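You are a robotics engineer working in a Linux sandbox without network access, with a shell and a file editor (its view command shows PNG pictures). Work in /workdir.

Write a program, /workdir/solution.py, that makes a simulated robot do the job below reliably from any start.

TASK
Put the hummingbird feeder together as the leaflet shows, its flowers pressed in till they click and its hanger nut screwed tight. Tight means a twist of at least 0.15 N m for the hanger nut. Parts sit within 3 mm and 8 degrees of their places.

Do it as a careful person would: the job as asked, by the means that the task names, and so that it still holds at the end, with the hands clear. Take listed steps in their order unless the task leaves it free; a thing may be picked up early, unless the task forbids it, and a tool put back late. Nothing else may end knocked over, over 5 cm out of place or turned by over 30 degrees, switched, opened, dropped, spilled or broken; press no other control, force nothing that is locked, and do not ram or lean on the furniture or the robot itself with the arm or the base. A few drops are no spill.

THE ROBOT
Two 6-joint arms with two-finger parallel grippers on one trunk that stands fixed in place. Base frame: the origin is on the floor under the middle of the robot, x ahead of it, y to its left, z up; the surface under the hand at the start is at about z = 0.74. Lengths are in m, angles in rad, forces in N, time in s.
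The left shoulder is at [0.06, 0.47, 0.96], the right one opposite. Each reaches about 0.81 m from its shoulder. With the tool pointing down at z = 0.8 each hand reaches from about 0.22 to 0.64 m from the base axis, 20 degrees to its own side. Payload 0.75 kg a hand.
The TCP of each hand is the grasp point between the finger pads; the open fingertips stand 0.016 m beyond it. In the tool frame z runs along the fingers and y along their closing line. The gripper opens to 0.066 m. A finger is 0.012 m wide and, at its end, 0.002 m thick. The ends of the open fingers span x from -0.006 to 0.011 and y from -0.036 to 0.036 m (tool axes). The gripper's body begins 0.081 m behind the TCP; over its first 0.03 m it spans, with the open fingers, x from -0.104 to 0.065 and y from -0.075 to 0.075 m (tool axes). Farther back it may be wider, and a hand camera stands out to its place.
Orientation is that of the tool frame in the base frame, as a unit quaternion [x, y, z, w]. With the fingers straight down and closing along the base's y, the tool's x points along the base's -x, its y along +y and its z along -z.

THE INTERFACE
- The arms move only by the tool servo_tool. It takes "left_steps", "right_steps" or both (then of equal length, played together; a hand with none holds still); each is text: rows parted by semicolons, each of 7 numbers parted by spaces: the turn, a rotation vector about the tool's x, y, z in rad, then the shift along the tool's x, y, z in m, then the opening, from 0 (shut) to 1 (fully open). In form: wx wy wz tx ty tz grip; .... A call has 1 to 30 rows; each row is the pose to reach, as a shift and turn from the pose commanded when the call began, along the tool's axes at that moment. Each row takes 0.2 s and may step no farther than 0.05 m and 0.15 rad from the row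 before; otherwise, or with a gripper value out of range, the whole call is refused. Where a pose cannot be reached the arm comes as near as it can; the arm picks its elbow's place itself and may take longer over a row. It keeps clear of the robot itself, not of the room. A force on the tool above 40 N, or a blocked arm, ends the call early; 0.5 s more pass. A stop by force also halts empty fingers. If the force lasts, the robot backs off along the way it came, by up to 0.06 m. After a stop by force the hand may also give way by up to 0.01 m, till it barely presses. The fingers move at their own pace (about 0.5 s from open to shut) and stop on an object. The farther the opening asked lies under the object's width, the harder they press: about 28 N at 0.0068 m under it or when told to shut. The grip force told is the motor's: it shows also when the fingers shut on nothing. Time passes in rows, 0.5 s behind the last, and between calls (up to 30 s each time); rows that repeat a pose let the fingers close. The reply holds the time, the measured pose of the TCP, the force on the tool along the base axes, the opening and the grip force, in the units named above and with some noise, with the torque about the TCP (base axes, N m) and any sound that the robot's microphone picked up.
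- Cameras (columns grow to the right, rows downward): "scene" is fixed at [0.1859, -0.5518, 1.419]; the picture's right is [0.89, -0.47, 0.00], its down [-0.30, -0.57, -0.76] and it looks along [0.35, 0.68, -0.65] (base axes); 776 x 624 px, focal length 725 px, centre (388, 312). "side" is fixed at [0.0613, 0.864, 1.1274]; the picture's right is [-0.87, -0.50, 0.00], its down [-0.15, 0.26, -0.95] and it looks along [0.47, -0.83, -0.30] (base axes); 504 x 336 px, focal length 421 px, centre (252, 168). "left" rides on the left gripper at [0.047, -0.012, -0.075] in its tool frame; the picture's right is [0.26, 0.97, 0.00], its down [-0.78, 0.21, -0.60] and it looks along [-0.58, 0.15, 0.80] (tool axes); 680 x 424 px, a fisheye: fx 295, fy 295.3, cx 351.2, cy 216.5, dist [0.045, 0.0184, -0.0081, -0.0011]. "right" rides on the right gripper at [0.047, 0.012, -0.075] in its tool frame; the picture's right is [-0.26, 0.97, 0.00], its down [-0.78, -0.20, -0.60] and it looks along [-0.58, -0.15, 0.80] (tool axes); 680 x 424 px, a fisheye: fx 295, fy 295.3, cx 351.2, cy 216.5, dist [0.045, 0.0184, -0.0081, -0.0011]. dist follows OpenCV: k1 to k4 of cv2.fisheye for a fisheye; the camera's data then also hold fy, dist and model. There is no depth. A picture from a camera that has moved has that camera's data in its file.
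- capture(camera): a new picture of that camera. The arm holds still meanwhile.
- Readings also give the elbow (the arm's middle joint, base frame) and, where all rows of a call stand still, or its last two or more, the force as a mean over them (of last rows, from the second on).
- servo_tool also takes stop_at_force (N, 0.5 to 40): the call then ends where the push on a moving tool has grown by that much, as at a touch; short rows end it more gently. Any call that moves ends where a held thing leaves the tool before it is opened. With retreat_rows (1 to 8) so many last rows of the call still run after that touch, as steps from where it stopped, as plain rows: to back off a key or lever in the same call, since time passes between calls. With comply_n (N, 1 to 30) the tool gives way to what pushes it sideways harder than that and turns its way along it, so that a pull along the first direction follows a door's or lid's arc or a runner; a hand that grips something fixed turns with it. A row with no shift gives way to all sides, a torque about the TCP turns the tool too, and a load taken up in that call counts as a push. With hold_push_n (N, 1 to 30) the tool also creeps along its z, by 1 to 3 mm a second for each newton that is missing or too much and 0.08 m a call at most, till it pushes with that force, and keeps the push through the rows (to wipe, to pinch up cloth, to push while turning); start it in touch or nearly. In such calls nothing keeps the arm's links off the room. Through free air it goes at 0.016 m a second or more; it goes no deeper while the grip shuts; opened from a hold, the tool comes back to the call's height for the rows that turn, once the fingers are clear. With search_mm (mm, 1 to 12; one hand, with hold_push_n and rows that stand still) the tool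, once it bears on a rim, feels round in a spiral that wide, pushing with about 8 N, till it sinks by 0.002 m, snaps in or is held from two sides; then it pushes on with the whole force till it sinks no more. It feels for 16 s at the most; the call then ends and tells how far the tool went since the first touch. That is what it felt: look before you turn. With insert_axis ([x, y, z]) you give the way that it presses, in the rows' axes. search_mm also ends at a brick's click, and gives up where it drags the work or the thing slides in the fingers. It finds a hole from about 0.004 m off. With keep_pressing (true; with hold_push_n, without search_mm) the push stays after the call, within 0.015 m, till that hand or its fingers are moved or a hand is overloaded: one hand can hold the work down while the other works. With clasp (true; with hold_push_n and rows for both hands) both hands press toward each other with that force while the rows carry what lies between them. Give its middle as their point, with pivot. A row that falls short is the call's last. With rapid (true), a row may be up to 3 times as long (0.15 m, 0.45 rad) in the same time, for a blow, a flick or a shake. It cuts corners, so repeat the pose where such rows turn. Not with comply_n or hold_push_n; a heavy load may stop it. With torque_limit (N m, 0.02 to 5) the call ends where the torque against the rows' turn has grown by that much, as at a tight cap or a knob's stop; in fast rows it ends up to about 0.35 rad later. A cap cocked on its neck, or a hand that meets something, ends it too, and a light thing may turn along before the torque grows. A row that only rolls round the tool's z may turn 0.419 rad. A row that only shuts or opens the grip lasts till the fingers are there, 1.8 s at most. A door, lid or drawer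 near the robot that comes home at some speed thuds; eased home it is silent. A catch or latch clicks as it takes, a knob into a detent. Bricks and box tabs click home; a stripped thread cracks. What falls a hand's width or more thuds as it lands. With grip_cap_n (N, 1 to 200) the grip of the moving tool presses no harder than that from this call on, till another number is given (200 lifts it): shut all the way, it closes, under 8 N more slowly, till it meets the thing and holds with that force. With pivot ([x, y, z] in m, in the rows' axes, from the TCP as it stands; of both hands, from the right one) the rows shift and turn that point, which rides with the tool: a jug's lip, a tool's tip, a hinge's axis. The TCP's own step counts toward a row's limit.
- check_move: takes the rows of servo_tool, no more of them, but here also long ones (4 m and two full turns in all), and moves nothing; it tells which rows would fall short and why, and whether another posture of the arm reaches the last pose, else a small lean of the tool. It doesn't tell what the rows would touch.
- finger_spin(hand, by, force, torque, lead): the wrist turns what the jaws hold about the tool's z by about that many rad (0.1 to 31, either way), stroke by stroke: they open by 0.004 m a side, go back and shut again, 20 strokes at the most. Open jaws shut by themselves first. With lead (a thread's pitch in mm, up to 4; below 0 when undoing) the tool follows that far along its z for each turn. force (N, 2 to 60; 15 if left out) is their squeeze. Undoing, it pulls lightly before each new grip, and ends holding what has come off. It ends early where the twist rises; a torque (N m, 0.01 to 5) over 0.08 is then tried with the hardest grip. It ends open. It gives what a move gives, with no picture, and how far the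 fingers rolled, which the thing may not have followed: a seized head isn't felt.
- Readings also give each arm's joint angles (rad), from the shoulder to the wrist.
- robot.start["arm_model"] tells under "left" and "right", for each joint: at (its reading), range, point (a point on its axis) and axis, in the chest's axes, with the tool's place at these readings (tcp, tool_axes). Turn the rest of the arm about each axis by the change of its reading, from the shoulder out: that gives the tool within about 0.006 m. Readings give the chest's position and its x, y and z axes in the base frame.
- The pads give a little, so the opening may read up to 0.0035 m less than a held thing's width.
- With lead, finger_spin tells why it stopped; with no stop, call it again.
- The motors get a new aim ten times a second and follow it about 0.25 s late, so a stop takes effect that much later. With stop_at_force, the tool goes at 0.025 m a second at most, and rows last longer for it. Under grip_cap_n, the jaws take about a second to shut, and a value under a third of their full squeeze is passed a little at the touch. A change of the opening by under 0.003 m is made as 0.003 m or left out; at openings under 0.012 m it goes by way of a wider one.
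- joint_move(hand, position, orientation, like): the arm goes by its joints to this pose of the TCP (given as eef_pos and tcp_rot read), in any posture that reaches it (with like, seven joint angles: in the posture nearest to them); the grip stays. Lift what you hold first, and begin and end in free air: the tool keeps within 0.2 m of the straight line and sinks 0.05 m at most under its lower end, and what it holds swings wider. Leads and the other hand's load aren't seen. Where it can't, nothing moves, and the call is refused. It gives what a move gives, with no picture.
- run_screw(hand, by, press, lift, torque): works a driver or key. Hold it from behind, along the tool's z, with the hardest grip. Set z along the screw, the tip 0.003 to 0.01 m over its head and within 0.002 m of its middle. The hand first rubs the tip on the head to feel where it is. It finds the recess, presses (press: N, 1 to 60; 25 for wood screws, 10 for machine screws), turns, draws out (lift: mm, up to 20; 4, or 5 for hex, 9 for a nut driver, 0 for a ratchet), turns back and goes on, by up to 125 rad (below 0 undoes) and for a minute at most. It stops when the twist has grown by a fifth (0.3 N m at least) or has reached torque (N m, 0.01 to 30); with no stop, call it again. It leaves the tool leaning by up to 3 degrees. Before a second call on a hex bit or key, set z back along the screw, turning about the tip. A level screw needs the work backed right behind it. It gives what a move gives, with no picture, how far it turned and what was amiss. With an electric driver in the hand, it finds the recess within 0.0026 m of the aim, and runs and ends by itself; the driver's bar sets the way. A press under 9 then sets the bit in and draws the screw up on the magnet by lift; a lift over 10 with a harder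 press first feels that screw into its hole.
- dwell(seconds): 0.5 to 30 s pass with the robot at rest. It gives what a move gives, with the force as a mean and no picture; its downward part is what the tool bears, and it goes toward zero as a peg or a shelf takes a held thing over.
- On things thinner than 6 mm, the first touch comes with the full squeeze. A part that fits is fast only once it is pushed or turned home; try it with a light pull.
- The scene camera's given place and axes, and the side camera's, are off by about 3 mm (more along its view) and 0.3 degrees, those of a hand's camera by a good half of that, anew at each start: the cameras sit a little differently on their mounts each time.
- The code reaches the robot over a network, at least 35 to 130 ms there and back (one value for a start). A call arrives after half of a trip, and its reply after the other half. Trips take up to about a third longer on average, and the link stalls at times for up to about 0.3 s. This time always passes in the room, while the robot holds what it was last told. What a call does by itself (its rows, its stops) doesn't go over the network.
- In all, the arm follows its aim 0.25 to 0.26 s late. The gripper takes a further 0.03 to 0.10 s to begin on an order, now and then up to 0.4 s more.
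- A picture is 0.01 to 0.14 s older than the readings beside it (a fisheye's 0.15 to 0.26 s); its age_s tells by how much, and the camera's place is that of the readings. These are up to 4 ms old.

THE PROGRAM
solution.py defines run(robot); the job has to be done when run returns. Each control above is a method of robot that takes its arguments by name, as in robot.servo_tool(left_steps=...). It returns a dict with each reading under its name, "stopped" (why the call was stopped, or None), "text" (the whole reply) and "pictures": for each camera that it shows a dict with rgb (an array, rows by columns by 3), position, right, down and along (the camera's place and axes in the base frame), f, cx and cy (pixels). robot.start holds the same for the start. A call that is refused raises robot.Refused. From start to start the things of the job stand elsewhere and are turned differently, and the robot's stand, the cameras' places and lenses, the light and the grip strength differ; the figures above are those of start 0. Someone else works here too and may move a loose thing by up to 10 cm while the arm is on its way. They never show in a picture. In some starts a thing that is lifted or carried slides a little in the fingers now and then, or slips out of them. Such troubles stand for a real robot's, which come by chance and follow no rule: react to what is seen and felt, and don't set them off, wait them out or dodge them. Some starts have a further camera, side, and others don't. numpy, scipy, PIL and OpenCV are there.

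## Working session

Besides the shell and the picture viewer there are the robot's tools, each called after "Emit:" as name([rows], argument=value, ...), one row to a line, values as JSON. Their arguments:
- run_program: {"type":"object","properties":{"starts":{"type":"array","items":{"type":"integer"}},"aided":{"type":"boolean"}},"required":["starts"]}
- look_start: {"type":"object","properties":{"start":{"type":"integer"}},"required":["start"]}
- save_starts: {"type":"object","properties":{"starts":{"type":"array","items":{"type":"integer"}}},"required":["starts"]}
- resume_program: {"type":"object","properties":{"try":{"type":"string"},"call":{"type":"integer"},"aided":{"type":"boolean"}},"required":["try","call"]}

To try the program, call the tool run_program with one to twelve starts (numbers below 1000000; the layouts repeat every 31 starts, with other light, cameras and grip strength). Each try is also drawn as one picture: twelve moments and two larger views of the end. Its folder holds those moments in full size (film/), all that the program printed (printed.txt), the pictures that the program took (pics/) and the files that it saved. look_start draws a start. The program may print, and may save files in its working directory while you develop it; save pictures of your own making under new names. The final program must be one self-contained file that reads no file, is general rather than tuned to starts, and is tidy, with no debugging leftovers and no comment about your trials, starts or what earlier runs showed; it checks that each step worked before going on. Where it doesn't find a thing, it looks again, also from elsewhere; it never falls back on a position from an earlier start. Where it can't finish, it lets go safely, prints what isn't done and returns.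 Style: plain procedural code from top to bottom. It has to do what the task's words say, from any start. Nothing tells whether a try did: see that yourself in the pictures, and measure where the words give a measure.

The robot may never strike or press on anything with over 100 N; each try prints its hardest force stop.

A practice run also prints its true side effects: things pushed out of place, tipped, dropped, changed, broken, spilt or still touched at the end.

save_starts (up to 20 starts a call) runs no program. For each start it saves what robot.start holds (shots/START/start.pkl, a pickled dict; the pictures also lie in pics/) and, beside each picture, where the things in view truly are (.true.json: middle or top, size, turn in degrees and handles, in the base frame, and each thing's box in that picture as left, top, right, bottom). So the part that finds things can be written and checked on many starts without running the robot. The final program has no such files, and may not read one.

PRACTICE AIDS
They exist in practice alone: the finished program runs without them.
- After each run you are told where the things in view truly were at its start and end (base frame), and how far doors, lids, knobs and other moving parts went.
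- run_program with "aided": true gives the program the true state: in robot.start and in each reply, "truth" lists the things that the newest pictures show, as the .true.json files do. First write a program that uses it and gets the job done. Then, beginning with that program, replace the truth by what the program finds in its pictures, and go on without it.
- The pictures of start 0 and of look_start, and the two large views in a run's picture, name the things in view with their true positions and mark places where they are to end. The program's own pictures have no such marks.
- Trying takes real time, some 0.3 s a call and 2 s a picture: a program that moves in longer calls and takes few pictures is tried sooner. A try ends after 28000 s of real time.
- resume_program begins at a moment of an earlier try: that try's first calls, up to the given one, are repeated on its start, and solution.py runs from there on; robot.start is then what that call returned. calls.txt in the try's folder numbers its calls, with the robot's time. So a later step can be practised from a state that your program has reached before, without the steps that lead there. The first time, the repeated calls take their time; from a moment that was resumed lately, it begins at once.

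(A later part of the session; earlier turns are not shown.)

```bash
cd /workdir && cat build.sh && ls . exp runs src tools
```

```text
#!/bin/sh
# ./build.sh final | ./build.sh [job file]
cd /workdir
if [ "$1" = final ]; then cat src/a_vision.py src/b_motion.py src/c_job.py > solution.py
else cat src/a_vision.py src/b_motion.py ${@:-src/c_job.py} src/z_dev.py > solution.py; fi
python3 -m py_compile solution.py && wc -l solution.py
.:
__pycache__
build.sh
exp
pics
runs
shots
solution.py
src
start0
tools
view

exp:
e1.py
e10.py
e2.py
e3.py
e4.py
e5.py
e6.py
e7.py
e8.py
e9.py
lib0.py
lib1.py

runs:
003_start0
004_start0
005_start0
006_start0
007_start0
008_start0
009_start0
010_start0
011_start0
012_start0
013_start0
014_start0

src:
a_vision.py
b_motion.py
z_dev.py

tools:
an2.py
cal.py
cal_cn.py
cal_cover.py
cal_dish.py
cal_finger.py
cal_flower.py
grid.py
kin.py
lag.py
mont.py
ov.py
summ.py
t_find.py
t_scene.py
vis.py
```

```bash
cd /workdir && cat src/a_vision.py
```

```text
"""Assemble the hummingbird feeder: cover, five flowers, ant moat cup, hanger nut.

The arms' readings are some degrees off, so every part is measured in pictures by
fitting its outline, and each hand is steered by what a hand camera sees.
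Lengths are in m and angles in rad. A pose is (rotation matrix, position); a part's
origin lies on its axis, at its foot.
"""
import time

import cv2
import numpy as np
from scipy.ndimage import gaussian_filter1d
from scipy.spatial.transform import Rotation

UP = np.array([0.0, 0.0, 1.0])
DEG = np.pi / 180
FIFTH = 2 * np.pi / 5
TABLE = 0.74
TABLE_X = (0.17, 0.80)
TABLE_Y = (-0.50, 0.62)

ROD_TOP = 0.098
PORT_RADIUS = 0.0548
PORT_TOP = 0.0135
SLOT_PITCH = 0.047
SLOT_FLOOR = 0.009
FLOWER_TOP = 0.024
RADIUS = {"dish": 0.079, "cover": 0.103, "holder": 0.122, "cup": 0.025, "nut": 0.016, "flower": 0.013}
DEAD_BAND = np.array([0.003, 0.011, 0.005])
PINCH = np.array([0.003, 0.0, 0.009])
YAW_PERIOD = {"cover": FIFTH, "flower": FIFTH, "nut": np.pi}


# ---------------------------------------------------------------- geometry

def unit(v):
    return v / np.linalg.norm(v, axis=-1, keepdims=True)


def turn(vector):
    return Rotation.from_rotvec(vector).as_matrix()


def turn_vector(matrix):
    return Rotation.from_matrix(matrix).as_rotvec()


def heading(angle):
    angle = np.asarray(angle, float)
    return np.stack([np.cos(angle), np.sin(angle), 0 * angle], -1)


def bearing(v):
    return np.arctan2(v[1], v[0])


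def wrap(angle, period=2 * np.pi):
    return (angle + period / 2) % period - period / 2


def level_pose(position, yaw=0.0):
    return turn(UP * yaw), np.array(position, float)


def compose(a, b):
    return a[0] @ b[0], a[0] @ b[1] + a[1]


def invert(a):
    return a[0].T, -a[0].T @ a[1]


def place(pose, points):
    return np.asarray(points) @ pose[0].T + pose[1]


def flat_distance(a, b):
    return np.linalg.norm((np.asarray(a) - b)[..., :2], axis=-1)


def lean(a, b=UP):
    return np.arccos(np.clip(a @ b, -1, 1))


# ---------------------------------------------------------------- pictures

def camera_pose(picture):
    axes = np.stack([picture["right"], picture["down"], picture["along"]], 1)
    return Rotation.from_matrix(axes).as_matrix(), np.array(picture["position"], float)


def make_view(picture):
    """Colour channels relative to the grey of the table, with the camera's data."""
    rgb = picture["rgb"].astype(np.float32)
    top = rgb.max(2)
    grey = (top - rgb.min(2) < 0.3 * top) & (top > 70)
    rgb /= np.median(rgb[grey], axis=0) if grey.sum() > 1000 else 150.0
    r, g, b = cv2.split(rgb)
    smooth = cv2.GaussianBlur(rgb, (0, 0), 1.2)
    dark = cv2.morphologyEx(np.uint8(smooth.max(2) < 0.4), cv2.MORPH_OPEN, np.ones((7, 7), np.uint8))
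    count, labels, stats, _ = cv2.connectedComponentsWithStats(dark)
    robot_parts = np.isin(labels, [i for i in range(1, count) if stats[i, cv2.CC_STAT_AREA] > 2500])
    axes, eye = camera_pose(picture)
    return {
        "axes": axes,
        "eye": eye,
        "focal": np.array([picture["f"], picture.get("fy", picture["f"])]),
        "centre": np.array([picture["cx"], picture["cy"]]),
        "dist": picture.get("dist"),
        "hidden": cv2.dilate(np.float32(robot_parts), np.ones((7, 7), np.uint8)),
        "light": (r + g + b) / 3,
        "r": r,
        "red": r - g,
        "warm": r - b,
        "yellow": g - b,
        "petal": (g - b) / (g + b + 0.08),
        "rgb": rgb,
    }


def pixels(view, points):
    q = (points - view["eye"]) @ view["axes"]
    if view["dist"] is None:
        return q[..., :2] / np.maximum(q[..., 2:], 1e-3) * view["focal"] + view["centre"]
    radius = np.hypot(q[..., 0], q[..., 1]) + 1e-12
    angle = np.minimum(np.arctan2(radius, q[..., 2]), 1.5)
    bent = angle * np.polyval([*view["dist"][::-1], 1.0], angle ** 2)
    return q[..., :2] * (bent / radius)[..., None] * view["focal"] + view["centre"]


def sample(image, uv, outside=0.0):
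    flat = np.clip(uv, -10, 5000).astype(np.float32).reshape(-1, 2)
    padded = np.resize(flat, (-(-len(flat) // 1024), 1024, 2))
    values = cv2.remap(image, padded, None, cv2.INTER_LINEAR, borderValue=float(outside))
    return values.ravel()[:len(flat)].reshape(uv.shape[:-1])


def colour_mask(view, colour):
    """1 where a pixel has the colour, 0 where not."""
    if "is_" + colour not in view:
        r, g, b = cv2.split(cv2.GaussianBlur(view["rgb"], (0, 0), 0.8))
        if colour == "red":
            mask = (r - g > 0.1 * r + 0.03) & (g - b < 0.3 * (r - g))
        elif colour == "yellow":
            mask = (g - b > 0.5 * g + 0.03) & (g > 0.68 * r)
        else:
            mask = (r - b > 0.22 * r + 0.03) & (g - b > 0.6 * (r - g)) & (r > 0.95 * g)
        view["is_" + colour] = np.float32(mask)
    return view["is_" + colour]


# ---------------------------------------------------------------- outlines of the parts

def circle(radius, z, count, centre=(0.0, 0.0)):
    out = heading((np.arange(count) + 0.5) * 2 * np.pi / count)
    return out * radius + [centre[0], centre[1], z], np.cross(UP, out), out


def segment(a, b, count):
    a, b = np.array(a, float), np.array(b, float)
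    return a + (b - a) * (np.arange(count)[:, None] + 0.5) / count, np.tile(unit(b - a), (count, 1))


def crease(points, tangents, outward, eye, keep=None):
    """Points of a sharp edge with the direction across it, as seen from the eye."""
    across = unit(np.cross(tangents, points - eye))
    across *= np.where((across * outward).sum(1) < 0, -1, 1)[:, None]
    return (points, across) if keep is None else (points[keep], across[keep])


def rim(radius, z, count, eye, side=0, centre=(0.0, 0.0)):
    """A round edge: all of it (side 0), the half that faces the eye (1) or the far half (-1)."""
    points, tangents, out = circle(radius, z, count, centre)
    return crease(points, tangents, out, eye, side * (unit(eye - points) * out).sum(1) >= 0.03 * abs(side))


def tube(points, tangents, radius, eye):
    """Both flanks of a round bar."""
    sight = points - eye
    sight -= tangents * (sight * tangents).sum(1, keepdims=True)
    sine = np.minimum(radius / np.linalg.norm(sight, axis=1, keepdims=True), 0.99)
    side = unit(np.cross(tangents, sight)) * np.sqrt(1 - sine ** 2)
    across = np.vstack([side - unit(sight) * sine, -side - unit(sight) * sine])
    return np.vstack([points, points]) + radius * across, across


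def petal_radius(angle):
    return 0.01165 + 0.00155 * np.cos(5 * angle)


def flower_outline(eye, with_stem):
    angle = np.arange(50) * FIFTH / 10
    points = heading(angle) * petal_radius(angle)[:, None] + UP * FLOWER_TOP
    tangents = unit(np.roll(points, -1, 0) - np.roll(points, 1, 0))
    edges = [crease(points, tangents, np.cross(tangents, UP), eye), rim(0.0084, 0.0092, 28, eye),
             tube(*segment(UP * 0.0095, UP * 0.017, 5), 0.0085, eye)]
    if with_stem:
        edges += [rim(0.003, 0.0, 14, eye), tube(*segment(UP * 0.001, UP * 0.008, 5), 0.004, eye)]
    points, across = (np.vstack(part) for part in zip(*edges))
    past = (points + across * 0.0007)[:, None] + unit(points - eye)[:, None] * np.linspace(-0.03, 0.03, 61)[:, None]
    z = past[..., 2]
    flare = np.clip((z - 0.018) / (FLOWER_TOP - 0.018), 0, 1)
    width = 0.0085 + (petal_radius(np.arctan2(past[..., 1], past[..., 0])) - 0.0085) * flare
    inside = (z > 0) & (z < FLOWER_TOP) & (np.hypot(past[..., 0], past[..., 1]) < np.where(z < 0.009, 0.0035, width))
    clear = ~inside.any(1)
    return points[clear], across[clear]


def outline(kind, eye):
    """The edges of a part in its own frame: (points, across), channel, and 1 if the channel falls across them."""
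    if kind == "cover":
        edges = [(tube(*circle(0.1003, 0.0075, 60)[:2], 0.0022, eye), "red", 1),
                 (rim(0.0839, 0.0086, 60, eye, -1), "red", 1)]
        for k in range(5):
            out = heading((k + 0.5) * FIFTH)
            edges += [(rim(0.00436, 0.0119, 12, eye, 0, heading(k * FIFTH) * PORT_RADIUS), "red", -1),
                      (tube(*segment(out * 0.087 + UP * 0.0074, out * 0.096 + UP * 0.0074, 4), 0.0019, eye), "red", 1)]
        return edges
    if kind == "dish":
        tip = crease(*circle(0.0018, ROD_TOP, 12), eye)
        far = (tip[0] * eye)[:, :2].sum(1) < -0.7 * 0.0018 * np.linalg.norm(eye[:2])
        return [(rim(0.0785, 0.0341, 90, eye), "light", 1), (rim(0.0522, -0.0005, 40, eye), "light", -1),
                (tube(*segment(UP * 0.04, UP * 0.094, 18), 0.0026, eye), "warm", 1),
                ((tip[0][far], tip[1][far]), "warm", 1)]
    if kind == "cup":
        return [(rim(0.0245, 0.026, 40, eye, -1), "red", 1), (rim(0.0219, 0.026, 40, eye), "r", -1),
                (rim(0.0233, 0.0033, 40, eye, 1), "red", 1),
                (tube(*segment(UP * 0.006, UP * 0.014, 3), 0.0237, eye), "red", 1),
                (tube(*segment(UP * 0.015, UP * 0.024, 3), 0.0242, eye), "red", 1),
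                (rim(0.00784, 0.028, 16, eye), "r", 1), (rim(0.00322, 0.028, 10, eye), "r", -1)]
    if kind == "nut":
        angle = np.linspace(-0.9, np.pi + 0.9, 26)
        out = np.stack([np.cos(angle), 0 * angle, np.sin(angle)], 1)
        points, across = tube(out * 0.014 + UP * 0.037, np.cross([0, 1.0, 0], out), 0.0017, eye)
        sight = points - eye
        behind = points + sight * ((0.014 - points[:, 2]) / np.minimum(sight[:, 2], -1e-3))[:, None]
        clear = flat_distance(behind, 0.0) > 0.0145
        shoulder = rim(0.01355, 0.0138, 40, eye, -1)
        flank = abs(np.cross(unit(eye * [1, 1, 0]), shoulder[0])[:, 2]) > 0.007
        return [((points[clear], across[clear]), "yellow", 1), (rim(0.0133, 0.0, 40, eye, 1), "yellow", 1),
                (tube(*segment(UP * 0.002, UP * 0.013, 6), 0.01355, eye), "yellow", 1),
                ((shoulder[0][flank], shoulder[1][flank]), "yellow", 1)]
    if kind == "holder":
        edges = []
        for out, half, count in ((heading(0), 0.025, 10), (heading(np.pi / 2), 0.119, 36)):
            for o in (out, -out):
                middle, along = o * (0.144 - half), np.cross(UP, o) * half
                z = 0.0 if (eye - middle) @ o > 0 else 0.018
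                edges.append((crease(*segment(middle - along + UP * z, middle + along + UP * z, count), o, eye), "warm", 1))
                if z == 0.0 and (eye - middle) @ o > 0.03:
                    top = segment(middle - along + UP * 0.018, middle + along + UP * 0.018, count)
                    edges.append((crease(*top, o, eye), "r", 1))
        return edges
    if kind == "flower":
        return [(flower_outline(eye, False), "petal", 1)]
    if kind == "free flower":
        return [(flower_outline(eye, True), "yellow", 1)]
    edges = []
    for side in (1, -1):
        a, b, c, d = (np.array([x, side * (0.033 + y), z]) for x, y, z in (
            (-0.02046, 0.0052, -0.04), (-0.0016, 0.0001, 0.0132), (0.00905, 0.00285, 0.0138), (0.0144, 0.01325, -0.012)))
        edges += [(crease(*segment(a, b, 24), [0, -side, 0], eye), "light", -1),
                  (crease(*segment(c, d, 16), [0, side, 1], eye), "light", -1)]
    return edges


# ---------------------------------------------------------------- fitting outlines to pictures

def measure_edges(view, kind, pose, window):
    """For the outline's points in view: where they are, and how many pixels off the picture has the edge."""
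    edges = outline(kind, place(invert(pose), view["eye"]))
    points = place(pose, np.vstack([e[0][0] for e in edges]))
    across = np.vstack([e[0][1] for e in edges]) @ pose[0].T
    scale = np.linalg.norm(points - view["eye"], axis=1) / view["focal"][0]
    uv = pixels(view, points)
    step = pixels(view, points + across * scale[:, None]) - uv
    steps = np.arange(-window - 2, window + 2.01, 0.5)
    lines = uv[:, None] + steps[:, None] * step[:, None]
    bundle = lines + np.array([-1, 0, 1])[:, None, None, None] * (step[:, ::-1] * [1, -1])[:, None]
    profile = np.zeros(lines.shape[:2])
    first = 0
    for (part, _), channel, sign in edges:
        if len(part):
            rows = slice(first, first + len(part))
            profile[rows] = -sign * sample(view[channel], bundle[:, rows]).mean(0)
            first += len(part)
    slope = 2 * gaussian_filter1d(profile, 1.2, axis=1, order=1, mode="nearest")
    hidden = sample(view["hidden"], lines + 2 * np.sign(lines - view["centre"]), 1.0) > 0.1
    slope[hidden] = 0
    i = np.arange(len(points))
    k = np.argmax((slope * np.exp(-0.35 * (steps / window) ** 2))[:, 3:-3], 1) + 3
    for _ in range(2):
        k = k + (slope[i, k + 1] > slope[i, k]) - 1 * (slope[i, k - 1] > slope[i, k])
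    a, b, c = slope[i, k - 1], slope[i, k], slope[i, k + 1]
    offset = steps[k] + 0.5 * np.clip(0.5 * (a - c) / np.minimum(a - 2 * b + c, -1e-9), -1, 1)
    shown = ~hidden[:, len(steps) // 2]
    found = shown & (b > 0.02) & (a > 0) & (c > 0)
    return points, across / scale[:, None], offset, found, shown


def fit(view, kind, guess, slack, windows=(10, 6, 4, 3, 2, 2), pivot=None):
    """Fit a part's outline, starting at the guess.

    slack tells how far off the guess may be: tilt, yaw, sideways, height. The tilt is about the pivot.
    Gives the pose, the change that led to it, the share of the outline that agrees and the share in view.
    """
    pivot = guess[1] if pivot is None else pivot
    prior = np.diag(1 / np.array(slack, float)[[0, 0, 1, 2, 2, 3]] ** 2)
    change, pose = np.zeros(6), guess
    for window in windows:
        points, across, offset, found, shown = measure_edges(view, kind, pose, window)
        rows = np.column_stack([np.cross(points - pivot, across)[:, :2],
                                np.cross(points - pose[1], across) @ pose[0][:, 2], across])[found]
        step = np.zeros(6)
        for spread in max(0.5, window / 4) * np.array([4, 3, 2, 1.5, 1, 1, 1]):
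            weighted = rows.T / (1 + ((offset[found] - rows @ step) / spread) ** 2) / max(0.7, window / 4) ** 2
            step = np.linalg.solve(weighted @ rows + prior, weighted @ offset[found] - prior @ change)
        change += step
        tilt = turn([change[0], change[1], 0])
        pose = tilt @ guess[0] @ turn(UP * change[2]), pivot + tilt @ (guess[1] + change[3:] - pivot)
    agree = (abs(offset[found] - rows @ step) < max(1.0, window / 3)).sum()
    return {"pose": pose, "guess": guess, "change": change, "match": agree / max(shown.sum(), 1), "shown": shown.mean(),
            "score": agree / (shown.sum() + 0.25 * (~shown).sum() + 5)}


def fit_any_yaw(view, kind, guess, slack, windows=(16, 10, 6, 4, 3, 2, 2), pivot=None):
    period = YAW_PERIOD.get(kind)
    yaws = [0.0] if period is None else np.arange(6) * period / 6
    starts = [(guess[0] @ turn(UP * yaw), guess[1]) for yaw in yaws]
    fits = [fit(view, kind, start, slack, windows, pivot) for start in starts]
    return max(fits, key=lambda f: f["score"])


def search_pattern(kind):
    """The part's colour, points that should show it, points around that shouldn't, and the grid step."""
    if kind == "cover":
        inner = np.vstack([circle(r, 0.012, n)[0] for r, n in ((0.03, 6), (0.075, 14))])
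        return "red", inner, circle(0.118, 0.005, 16)[0], 0.008
    if kind == "cup":
        inner = np.vstack([circle(0.019, z, 8)[0] for z in (0.008, 0.026)])
        return "red", inner, circle(0.04, 0.014, 14)[0], 0.004
    if kind == "nut":
        inner = np.vstack([circle(0.009, z, 6)[0] for z in (0.004, 0.013)])
        return "brass", inner, np.vstack([circle(r, 0.006, 10)[0] for r in (0.024, 0.034)]), 0.003
    if kind == "flower":
        return "yellow", circle(0.006, 0.009, 8)[0], circle(0.024, 0.009, 10)[0], 0.003
    if kind == "dish":
        around = np.vstack([circle(r, z, 6)[0] for r, z in ((0.016, 0.05), (0.016, 0.08), (0.035, 0.02))])
        return "brass", segment(UP * 0.037, UP * 0.095, 10)[0], around, 0.002
    x = np.linspace(-0.108, 0.108, 7)
    inner = [[u, v, 0.018] for u in x for v in (-0.016, 0.016)]
    around = [[u, v, 0.009] for u in x for v in (-0.048, 0.048)] + [[u, v, 0.009] for u in (-0.14, 0.14) for v in (-0.015, 0, 0.015)]
    return "brass", np.array(inner), np.array(around), 0.008


def candidates(view, kind, z, near=None, within=1.0, count=4):
    """Level poses at height z at which the picture has a patch of the part's colour and size."""
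    colour, inner, around, step = search_pattern(kind)
    mask = colour_mask(view, colour)
    grid = np.stack(np.meshgrid(np.arange(*TABLE_X, step), np.arange(*TABLE_Y, step), [z]), -1).reshape(-1, 3)
    if near is not None:
        grid = grid[flat_distance(grid, near) < within]
    close = cv2.dilate(mask, np.ones((25, 25) if kind in ("cover", "holder") else (5, 5), np.uint8))
    grid = grid[sample(close, pixels(view, grid + UP * inner[:, 2].mean())) > 0]
    if not len(grid):
        return []
    likely = np.where(view["hidden"] > 0, np.float32(0.3), mask)
    yaws = np.arange(0, 180, 10) * DEG if kind == "holder" else [0.0]
    scores = np.array([sample(likely, pixels(view, grid[:, None] + inner @ turn(UP * yaw).T), 0.3).mean(1)
                       - sample(likely, pixels(view, grid[:, None] + around @ turn(UP * yaw).T), 0.3).mean(1)
                       for yaw in yaws])
    best, poses = scores.max(0), []
    while len(poses) < count and best.max() > 0.3:
        i = np.argmax(best)
        poses.append(level_pose(grid[i], yaws[np.argmax(scores[:, i])]))
        best[flat_distance(grid, grid[i]) < min(RADIUS[kind], 0.04)] = -1
    return poses


def search_windows(view, kind, position):
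    size = RADIUS[kind] * view["focal"][0] / np.linalg.norm(position - view["eye"])
    return np.maximum(2, np.round(min(0.3 * size, 20) * np.array([1, 0.7, 0.45, 0.3, 0.2, 0.1, 0.1])))


def is_sane(result, doubt):
    return (np.hypot(*result["change"][:2]) < 2.5 * doubt[0] + 0.02 and abs(result["change"][5]) < 3 * doubt[1] + 0.008
            and result["shown"] > 0.3)


def find(view, kind, z, doubt, near=None, within=1.0):
    """The best fit of a part that stands level at height z, or None. doubt: the camera's tilt and height error."""
    best = None
    for guess in candidates(view, kind, z, near, within):
        slack = (doubt[0], 0.3, 0.03, doubt[1])
        result = fit_any_yaw(view, kind, guess, slack, search_windows(view, kind, guess[1]), view.get("pivot"))
        if is_sane(result, doubt) and (best is None or result["score"] > best["score"]):
            best = result
        if best is not None and best["score"] > 0.75:
            break
    return best if best is not None and best["score"] > 0.45 else None
```

```bash
cd /workdir && cat src/b_motion.py src/z_dev.py
```

```text
# ---------------------------------------------------------------- the hands

def make_hand(robot, name):
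    """All that is known of a hand. Its read pose is corrected by a tilt and a lift that pictures tell."""
    hand = {"robot": robot, "name": name, "side": 1 if name == "left" else -1, "grip": 1.0, "tilt": np.zeros(3), "lift": 0.0,
            "slack": np.zeros(3)}
    hand["shoulder"] = np.array(robot.start["chest position"]) + [0.06, 0.47 * hand["side"], 0.0]
    note(hand, robot.start)
    hand["given mount"] = hand["mount"] = compose(invert(hand["pose"]), camera_pose(robot.start["pictures"][name]))
    return hand


def read(hand, key):
    return np.array(hand["reading"][hand["name"] + "_" + key], float)


def note(hand, reading):
    hand["reading"] = reading
    hand["pose"] = Rotation.from_quat(read(hand, "tcp_rot")).as_matrix(), read(hand, "eef_pos")
    return reading


def arm_plane(hand):
    return turn(UP * bearing(read(hand, "elbow") - hand["shoulder"]))


def tool(hand):
    return turn(arm_plane(hand) @ hand["tilt"]) @ hand["pose"][0], hand["pose"][1] + UP * hand["lift"]


def tool_at(point, yaw, tilt, grasp=PINCH):
    """The tool's pose with its grasp point there, the fingers leaning toward the yaw by the tilt."""
    axes = turn(UP * yaw) @ turn([0, -tilt, 0]) @ np.diag([-1.0, 1.0, -1.0])
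    return axes, np.asarray(point) - axes @ grasp


def shifted(pose, by):
    return pose[0], pose[1] + by


def wrist(hand, pose):
    return pose[1] - 0.2 * pose[0][:, 2] - hand["shoulder"]


def arm_angles(hand, pose):
    """The turn of the shoulder, its dip and the bend of the elbow."""
    w = wrist(hand, pose)
    half = np.arccos(min(np.linalg.norm(w) / 0.606, 0.999))
    return np.array([bearing(w), -np.arcsin(unit(w)[2]) - half, 2 * half])


def strain(hand, pose):
    """How awkward a pose is: over 1 the arm is nearly stretched or the wrist nearly straight."""
    span, angles = np.linalg.norm(wrist(hand, pose)), arm_angles(hand, pose)
    forearm = heading(angles[0]) * np.cos(angles[1] + angles[2]) - UP * np.sin(angles[1] + angles[2])
    return (max(0.0, span - 0.55) / 0.04) ** 2 + (max(0.0, 0.75 - lean(pose[0][:, 2], forearm)) / 0.45) ** 2


def outward(hand, point):
    return bearing(np.asarray(point) - hand["shoulder"])


def easy_pose(hand, point, tilt=0.0):
    """A pose at the point that the arm holds with ease, facing outward with about that tilt."""
    options = [(strain(hand, pose) + (t - tilt) ** 2 + 0.3 * y ** 2, pose)
               for t in np.arange(0, 46, 3) * DEG for y in np.array([0, 20, 40]) * DEG * hand["side"]
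               for pose in [tool_at(point, outward(hand, point) + y, t)]]
    return min(options, key=lambda option: option[0])[1]


def play(hand, rows, **options):
    text = "; ".join(" ".join(f"{value:.5f}" for value in (*row, hand["grip"])) for row in rows)
    return note(hand, hand["robot"].servo_tool(**{hand["name"] + "_steps": text}, **options))


def take_up(hand, wanted):
    """The extra joint turns that cross the friction's dead band, and the row that makes them."""
    extra = np.where(abs(wanted) > 0.0015, DEAD_BAND * np.sign(wanted) - hand["slack"], 0.0)
    axes, position = hand["pose"]
    across = arm_plane(hand)[:, 1]
    joints = (UP, hand["shoulder"]), (across, hand["shoulder"]), (across, read(hand, "elbow"))
    twists = [np.concatenate([axis @ axes, np.cross(axis, position - point) @ axes]) for axis, point in joints]
    return extra, extra @ twists


def move(hand, pose, step=0.03, rest=0, **options):
    """Go straight to the pose. The rows count from where the tool is read, which takes up the arm's sag."""
    while True:
        start, now = hand["pose"], tool(hand)
        way = np.concatenate([turn_vector(now[0].T @ pose[0]), (pose[1] - now[1]) @ start[0]])
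        count = int(max(np.linalg.norm(way[:3]) / 0.11, np.linalg.norm(way[3:]) / step)) + 1
        rows = [way * min(k / count, 1) for k in range(1, min(count + rest, 30) + 1)]
        angles = arm_angles(hand, start)
        wanted = arm_angles(hand, compose(start, (turn(rows[-1][:3]), rows[-1][3:]))) - angles
        extra, row = take_up(hand, wanted)
        reply = play(hand, np.array(rows) + row, **options)
        slack = hand["slack"] + wanted + extra - (arm_angles(hand, hand["pose"]) - angles)
        hand["slack"] = np.clip(slack, -DEAD_BAND, DEAD_BAND)
        if count <= 30 or reply["stopped"]:
            return not reply["stopped"]


def descend(hand, pose, point, sideways=0.001, creep=0.0007, tries=10):
    """Lower a point of the tool to its place in that pose, in steps that each also put it right sideways.

    The tool never goes back up on the way, so that the shoulder's friction keeps its side.
    """
    for _ in range(tries):
        error = place(pose, point) - place(tool(hand), point)
        there = flat_distance(error, 0.0) < sideways
        if error[2] > -0.001 and (there or error[2] > 0.001):
            break
        drop = max(creep, -error[2] * (0.7 if there else 0.5), -error[2] - 0.012)
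        if not move(hand, shifted(pose, UP * (-error[2] - drop)), 0.01, 1):
            return False
    return True


def set_grip(hand, width, **options):
    hand["grip"] = float(np.clip(width / 0.066, 0, 1))
    play(hand, [np.zeros(6)] * 3, **options)
    return float(read(hand, "gripper_width"))


def travel(hand, pose, height):
    """Go to the pose by way of that height."""
    start = tool(hand)
    stops = [shifted(p, UP * (height - p[1][2])) for p in (start, pose) if p[1][2] < height - 0.01]
    return all(move(hand, stop, 0.025) for stop in stops + [pose])


# ---------------------------------------------------------------- looking

def look(hand):
    time.sleep(0.4)
    view = make_view(hand["robot"].capture(camera=hand["name"])["pictures"][hand["name"]])
    hand["pose"] = compose((view["axes"], view["eye"]), invert(hand["given mount"]))
    return aim_view(hand, view)


def aim_view(hand, view):
    pose = tool(hand)
    view["axes"], view["eye"] = compose(pose, hand["mount"])
    view["pivot"] = pose[1]
    return view


def calibrate_mount(hand, view):
    """Find how the camera sits on the hand from the edges of the open fingers."""
    own = dict(view, axes=hand["mount"][0], eye=hand["mount"][1], hidden=np.zeros_like(view["hidden"]))
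    result = fit(own, "fingers", level_pose(np.zeros(3)), (0.003, 0.003, 0.0015, 0.002), (16, 12, 8, 5, 3, 2, 2), own["eye"])
    if result["score"] > 0.4:
        hand["mount"] = compose(invert(result["pose"]), hand["mount"])
    aim_view(hand, view)


def levelled(result):
    return result["guess"][0] @ turn(UP * result["change"][2]), result["guess"][1] + result["change"][3:]


def correct(hand, view, result):
    """A big part that stands level at a known height tells how the hand is off. Gives the part's pose."""
    hand["tilt"] = hand["tilt"] - arm_plane(hand).T @ (result["change"][:3] * [1, 1, 0])
    hand["lift"] -= result["change"][5]
    aim_view(hand, view)
    return shifted(levelled(result), -UP * result["change"][5])


def sight(hand, kind, expected, view=None, within=0.15, doubt=None):
    """Where the hand's camera sees a standing part that is expected at about that pose; None if it doesn't."""
    view = look(hand) if view is None else view
    big = kind in ("dish", "cover")
    doubt = doubt or (0.04 if big else 0.001, 0.004)
    windows = search_windows(view, kind, expected[1])
    result = fit(view, kind, expected, (doubt[0], 0.3, 0.03, doubt[1]), windows, view["pivot"])
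    if result["score"] < 0.7 or not is_sane(result, doubt):
        other = find(view, kind, expected[1][2], doubt, expected[1], within)
        if result["score"] < 0.5 or not is_sane(result, doubt) or (other and other["score"] > result["score"]):
            result = other
    if not result:
        return None
    return correct(hand, view, result) if big else levelled(result)


def without(view, colour):
    """The view with everything of that colour taken as hidden."""
    return dict(view, hidden=np.maximum(view["hidden"], cv2.dilate(colour_mask(view, colour), np.ones((3, 3)))))


def press(hand, force, rows=8, **options):
    """Creep straight down till the tool pushes with that force."""
    down = [round(float(v), 4) for v in hand["pose"][0].T @ -UP]
    return play(hand, [np.zeros(6)] * rows, hold_push_n=force, insert_axis=down, **options)


# ================================================================ DEV ONLY
import pickle as _pk, time as _time, traceback as _tb
np.set_printoptions(precision=1, suppress=True, linewidth=170)
_LOG, _VIEWS, _TRUTH = [], [], {}
_N = [0]
class _Proxy:
    def __init__(s, r): s._r = r; s.start = r.start; s.Refused = r.Refused; s._note('start', {}, r.start)
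    def _note(s, k, a, d):
        for c, p in d.get('pictures', {}).items(): p['tag'] = '%03d_%s' % (_N[0], c)
        e = {x: v for x, v in d.items() if x != 'pictures'}
        e['pics'] = {c: {x: v for x, v in p.items() if x != 'rgb'} for c, p in d.get('pictures', {}).items()}
        _LOG.append((k, a, e))
        if d.get('truth'):
            _TRUTH.clear()
            for t in d['truth']: _TRUTH.setdefault(t['name'], []).append(t)
        extra = [l for l in d.get('text', '').split('\n') if not l.startswith(('clock', 'left_', 'right_', 'chest', 'truth')) and 'joints allow' not in l]
        if k not in ('start', 'capture') and (d.get('stopped') or any(extra)): print('   [%d %s] %s' % (_N[0], k, ' | '.join(extra)[:400]))
    def __getattr__(s, k):
        def f(**a):
            d = getattr(s._r, k)(**a); _N[0] += 1; s._note(k, a, d); return d
        return f
_make_view, _fit = make_view, fit
def make_view(picture):
    v = _make_view(picture); v['dev'] = {'rgb': picture['rgb'], 'tag': picture.get('tag'), 'fits': {}}; _VIEWS.append(v['dev']); return v
def fit(view, kind, guess, *a, **k):
    r = _fit(view, kind, guess, *a, **k)
    fits = view['dev']['fits']; uv0 = pixels(view, r['pose'][1]); key = (kind, int(uv0[0] // 60), int(uv0[1] // 60)) if kind == 'flower' else kind
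    if key not in fits or fits[key]['score'] < r['score'] + 0.03:
        pts, ac, off, found, shown = measure_edges(view, kind, r['pose'], 2)
        fits[key] = {'score': r['score'], 'uv': pixels(view, pts), 'ok': found & (abs(off) < 1), 'shown': shown, 'kind': kind, 'pose': r['pose'], 'cam': (view['axes'], view['eye'])}
    return r
def tr(name, near=None):
    ts = _TRUTH.get(name, [])
    if near is not None: ts = sorted(ts, key=lambda t: np.linalg.norm(np.array(t['centre']) - near))[:1]
    return ' '.join('%s c%s foot%.3f yaw%.0f tilt%s' % (name, t['centre'], t['foot_top_z'][0], t['yaw'], t['tilt']) for t in ts)
def st(hand, tag=''):
    p = tool(hand)
    print('#%d %s %s t%.0f tcp%s tilt%s lift%.1f F%s w%.1f' % (_N[0], tag, hand['name'], hand['reading']['clock'], p[1] * 1e3, hand['tilt'] / DEG, hand['lift'] * 1e3, read(hand, 'contact_force'), read(hand, 'gripper_width') * 1e3))
def save_state(name, hands, world):
    _pk.dump(([{k: v for k, v in h.items() if k != 'robot'} for h in hands], world), open(name + '.pkl', 'wb')); print('== state', name, 'at call', _N[0])
def load_state(path, robot):
    hands, world = _pk.load(open(path, 'rb'))
    d = _pk.load(open('/workdir/shots/%d/start.pkl' % world.get('start', 0), 'rb'))
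    for h in hands:
        h['robot'] = robot; h.setdefault('slack', np.zeros(3))
        if 'given mount' not in h:
            note(h, d); h['given mount'] = compose(invert(h['pose']), camera_pose(d['pictures'][h['name']]))
        if 'left_eef_pos' in robot.start: note(h, robot.start)
        else: note(h, h['reading'])
    return hands, world
_run = run
def run(robot):
    try: _run(_Proxy(robot))
    except Exception: print(_tb.format_exc())
    _pk.dump(_LOG, open('log.pkl', 'wb'))
    _pk.dump([{k: v for k, v in d.items() if k != 'rgb'} for d in _VIEWS], open('fits.pkl', 'wb'))
```

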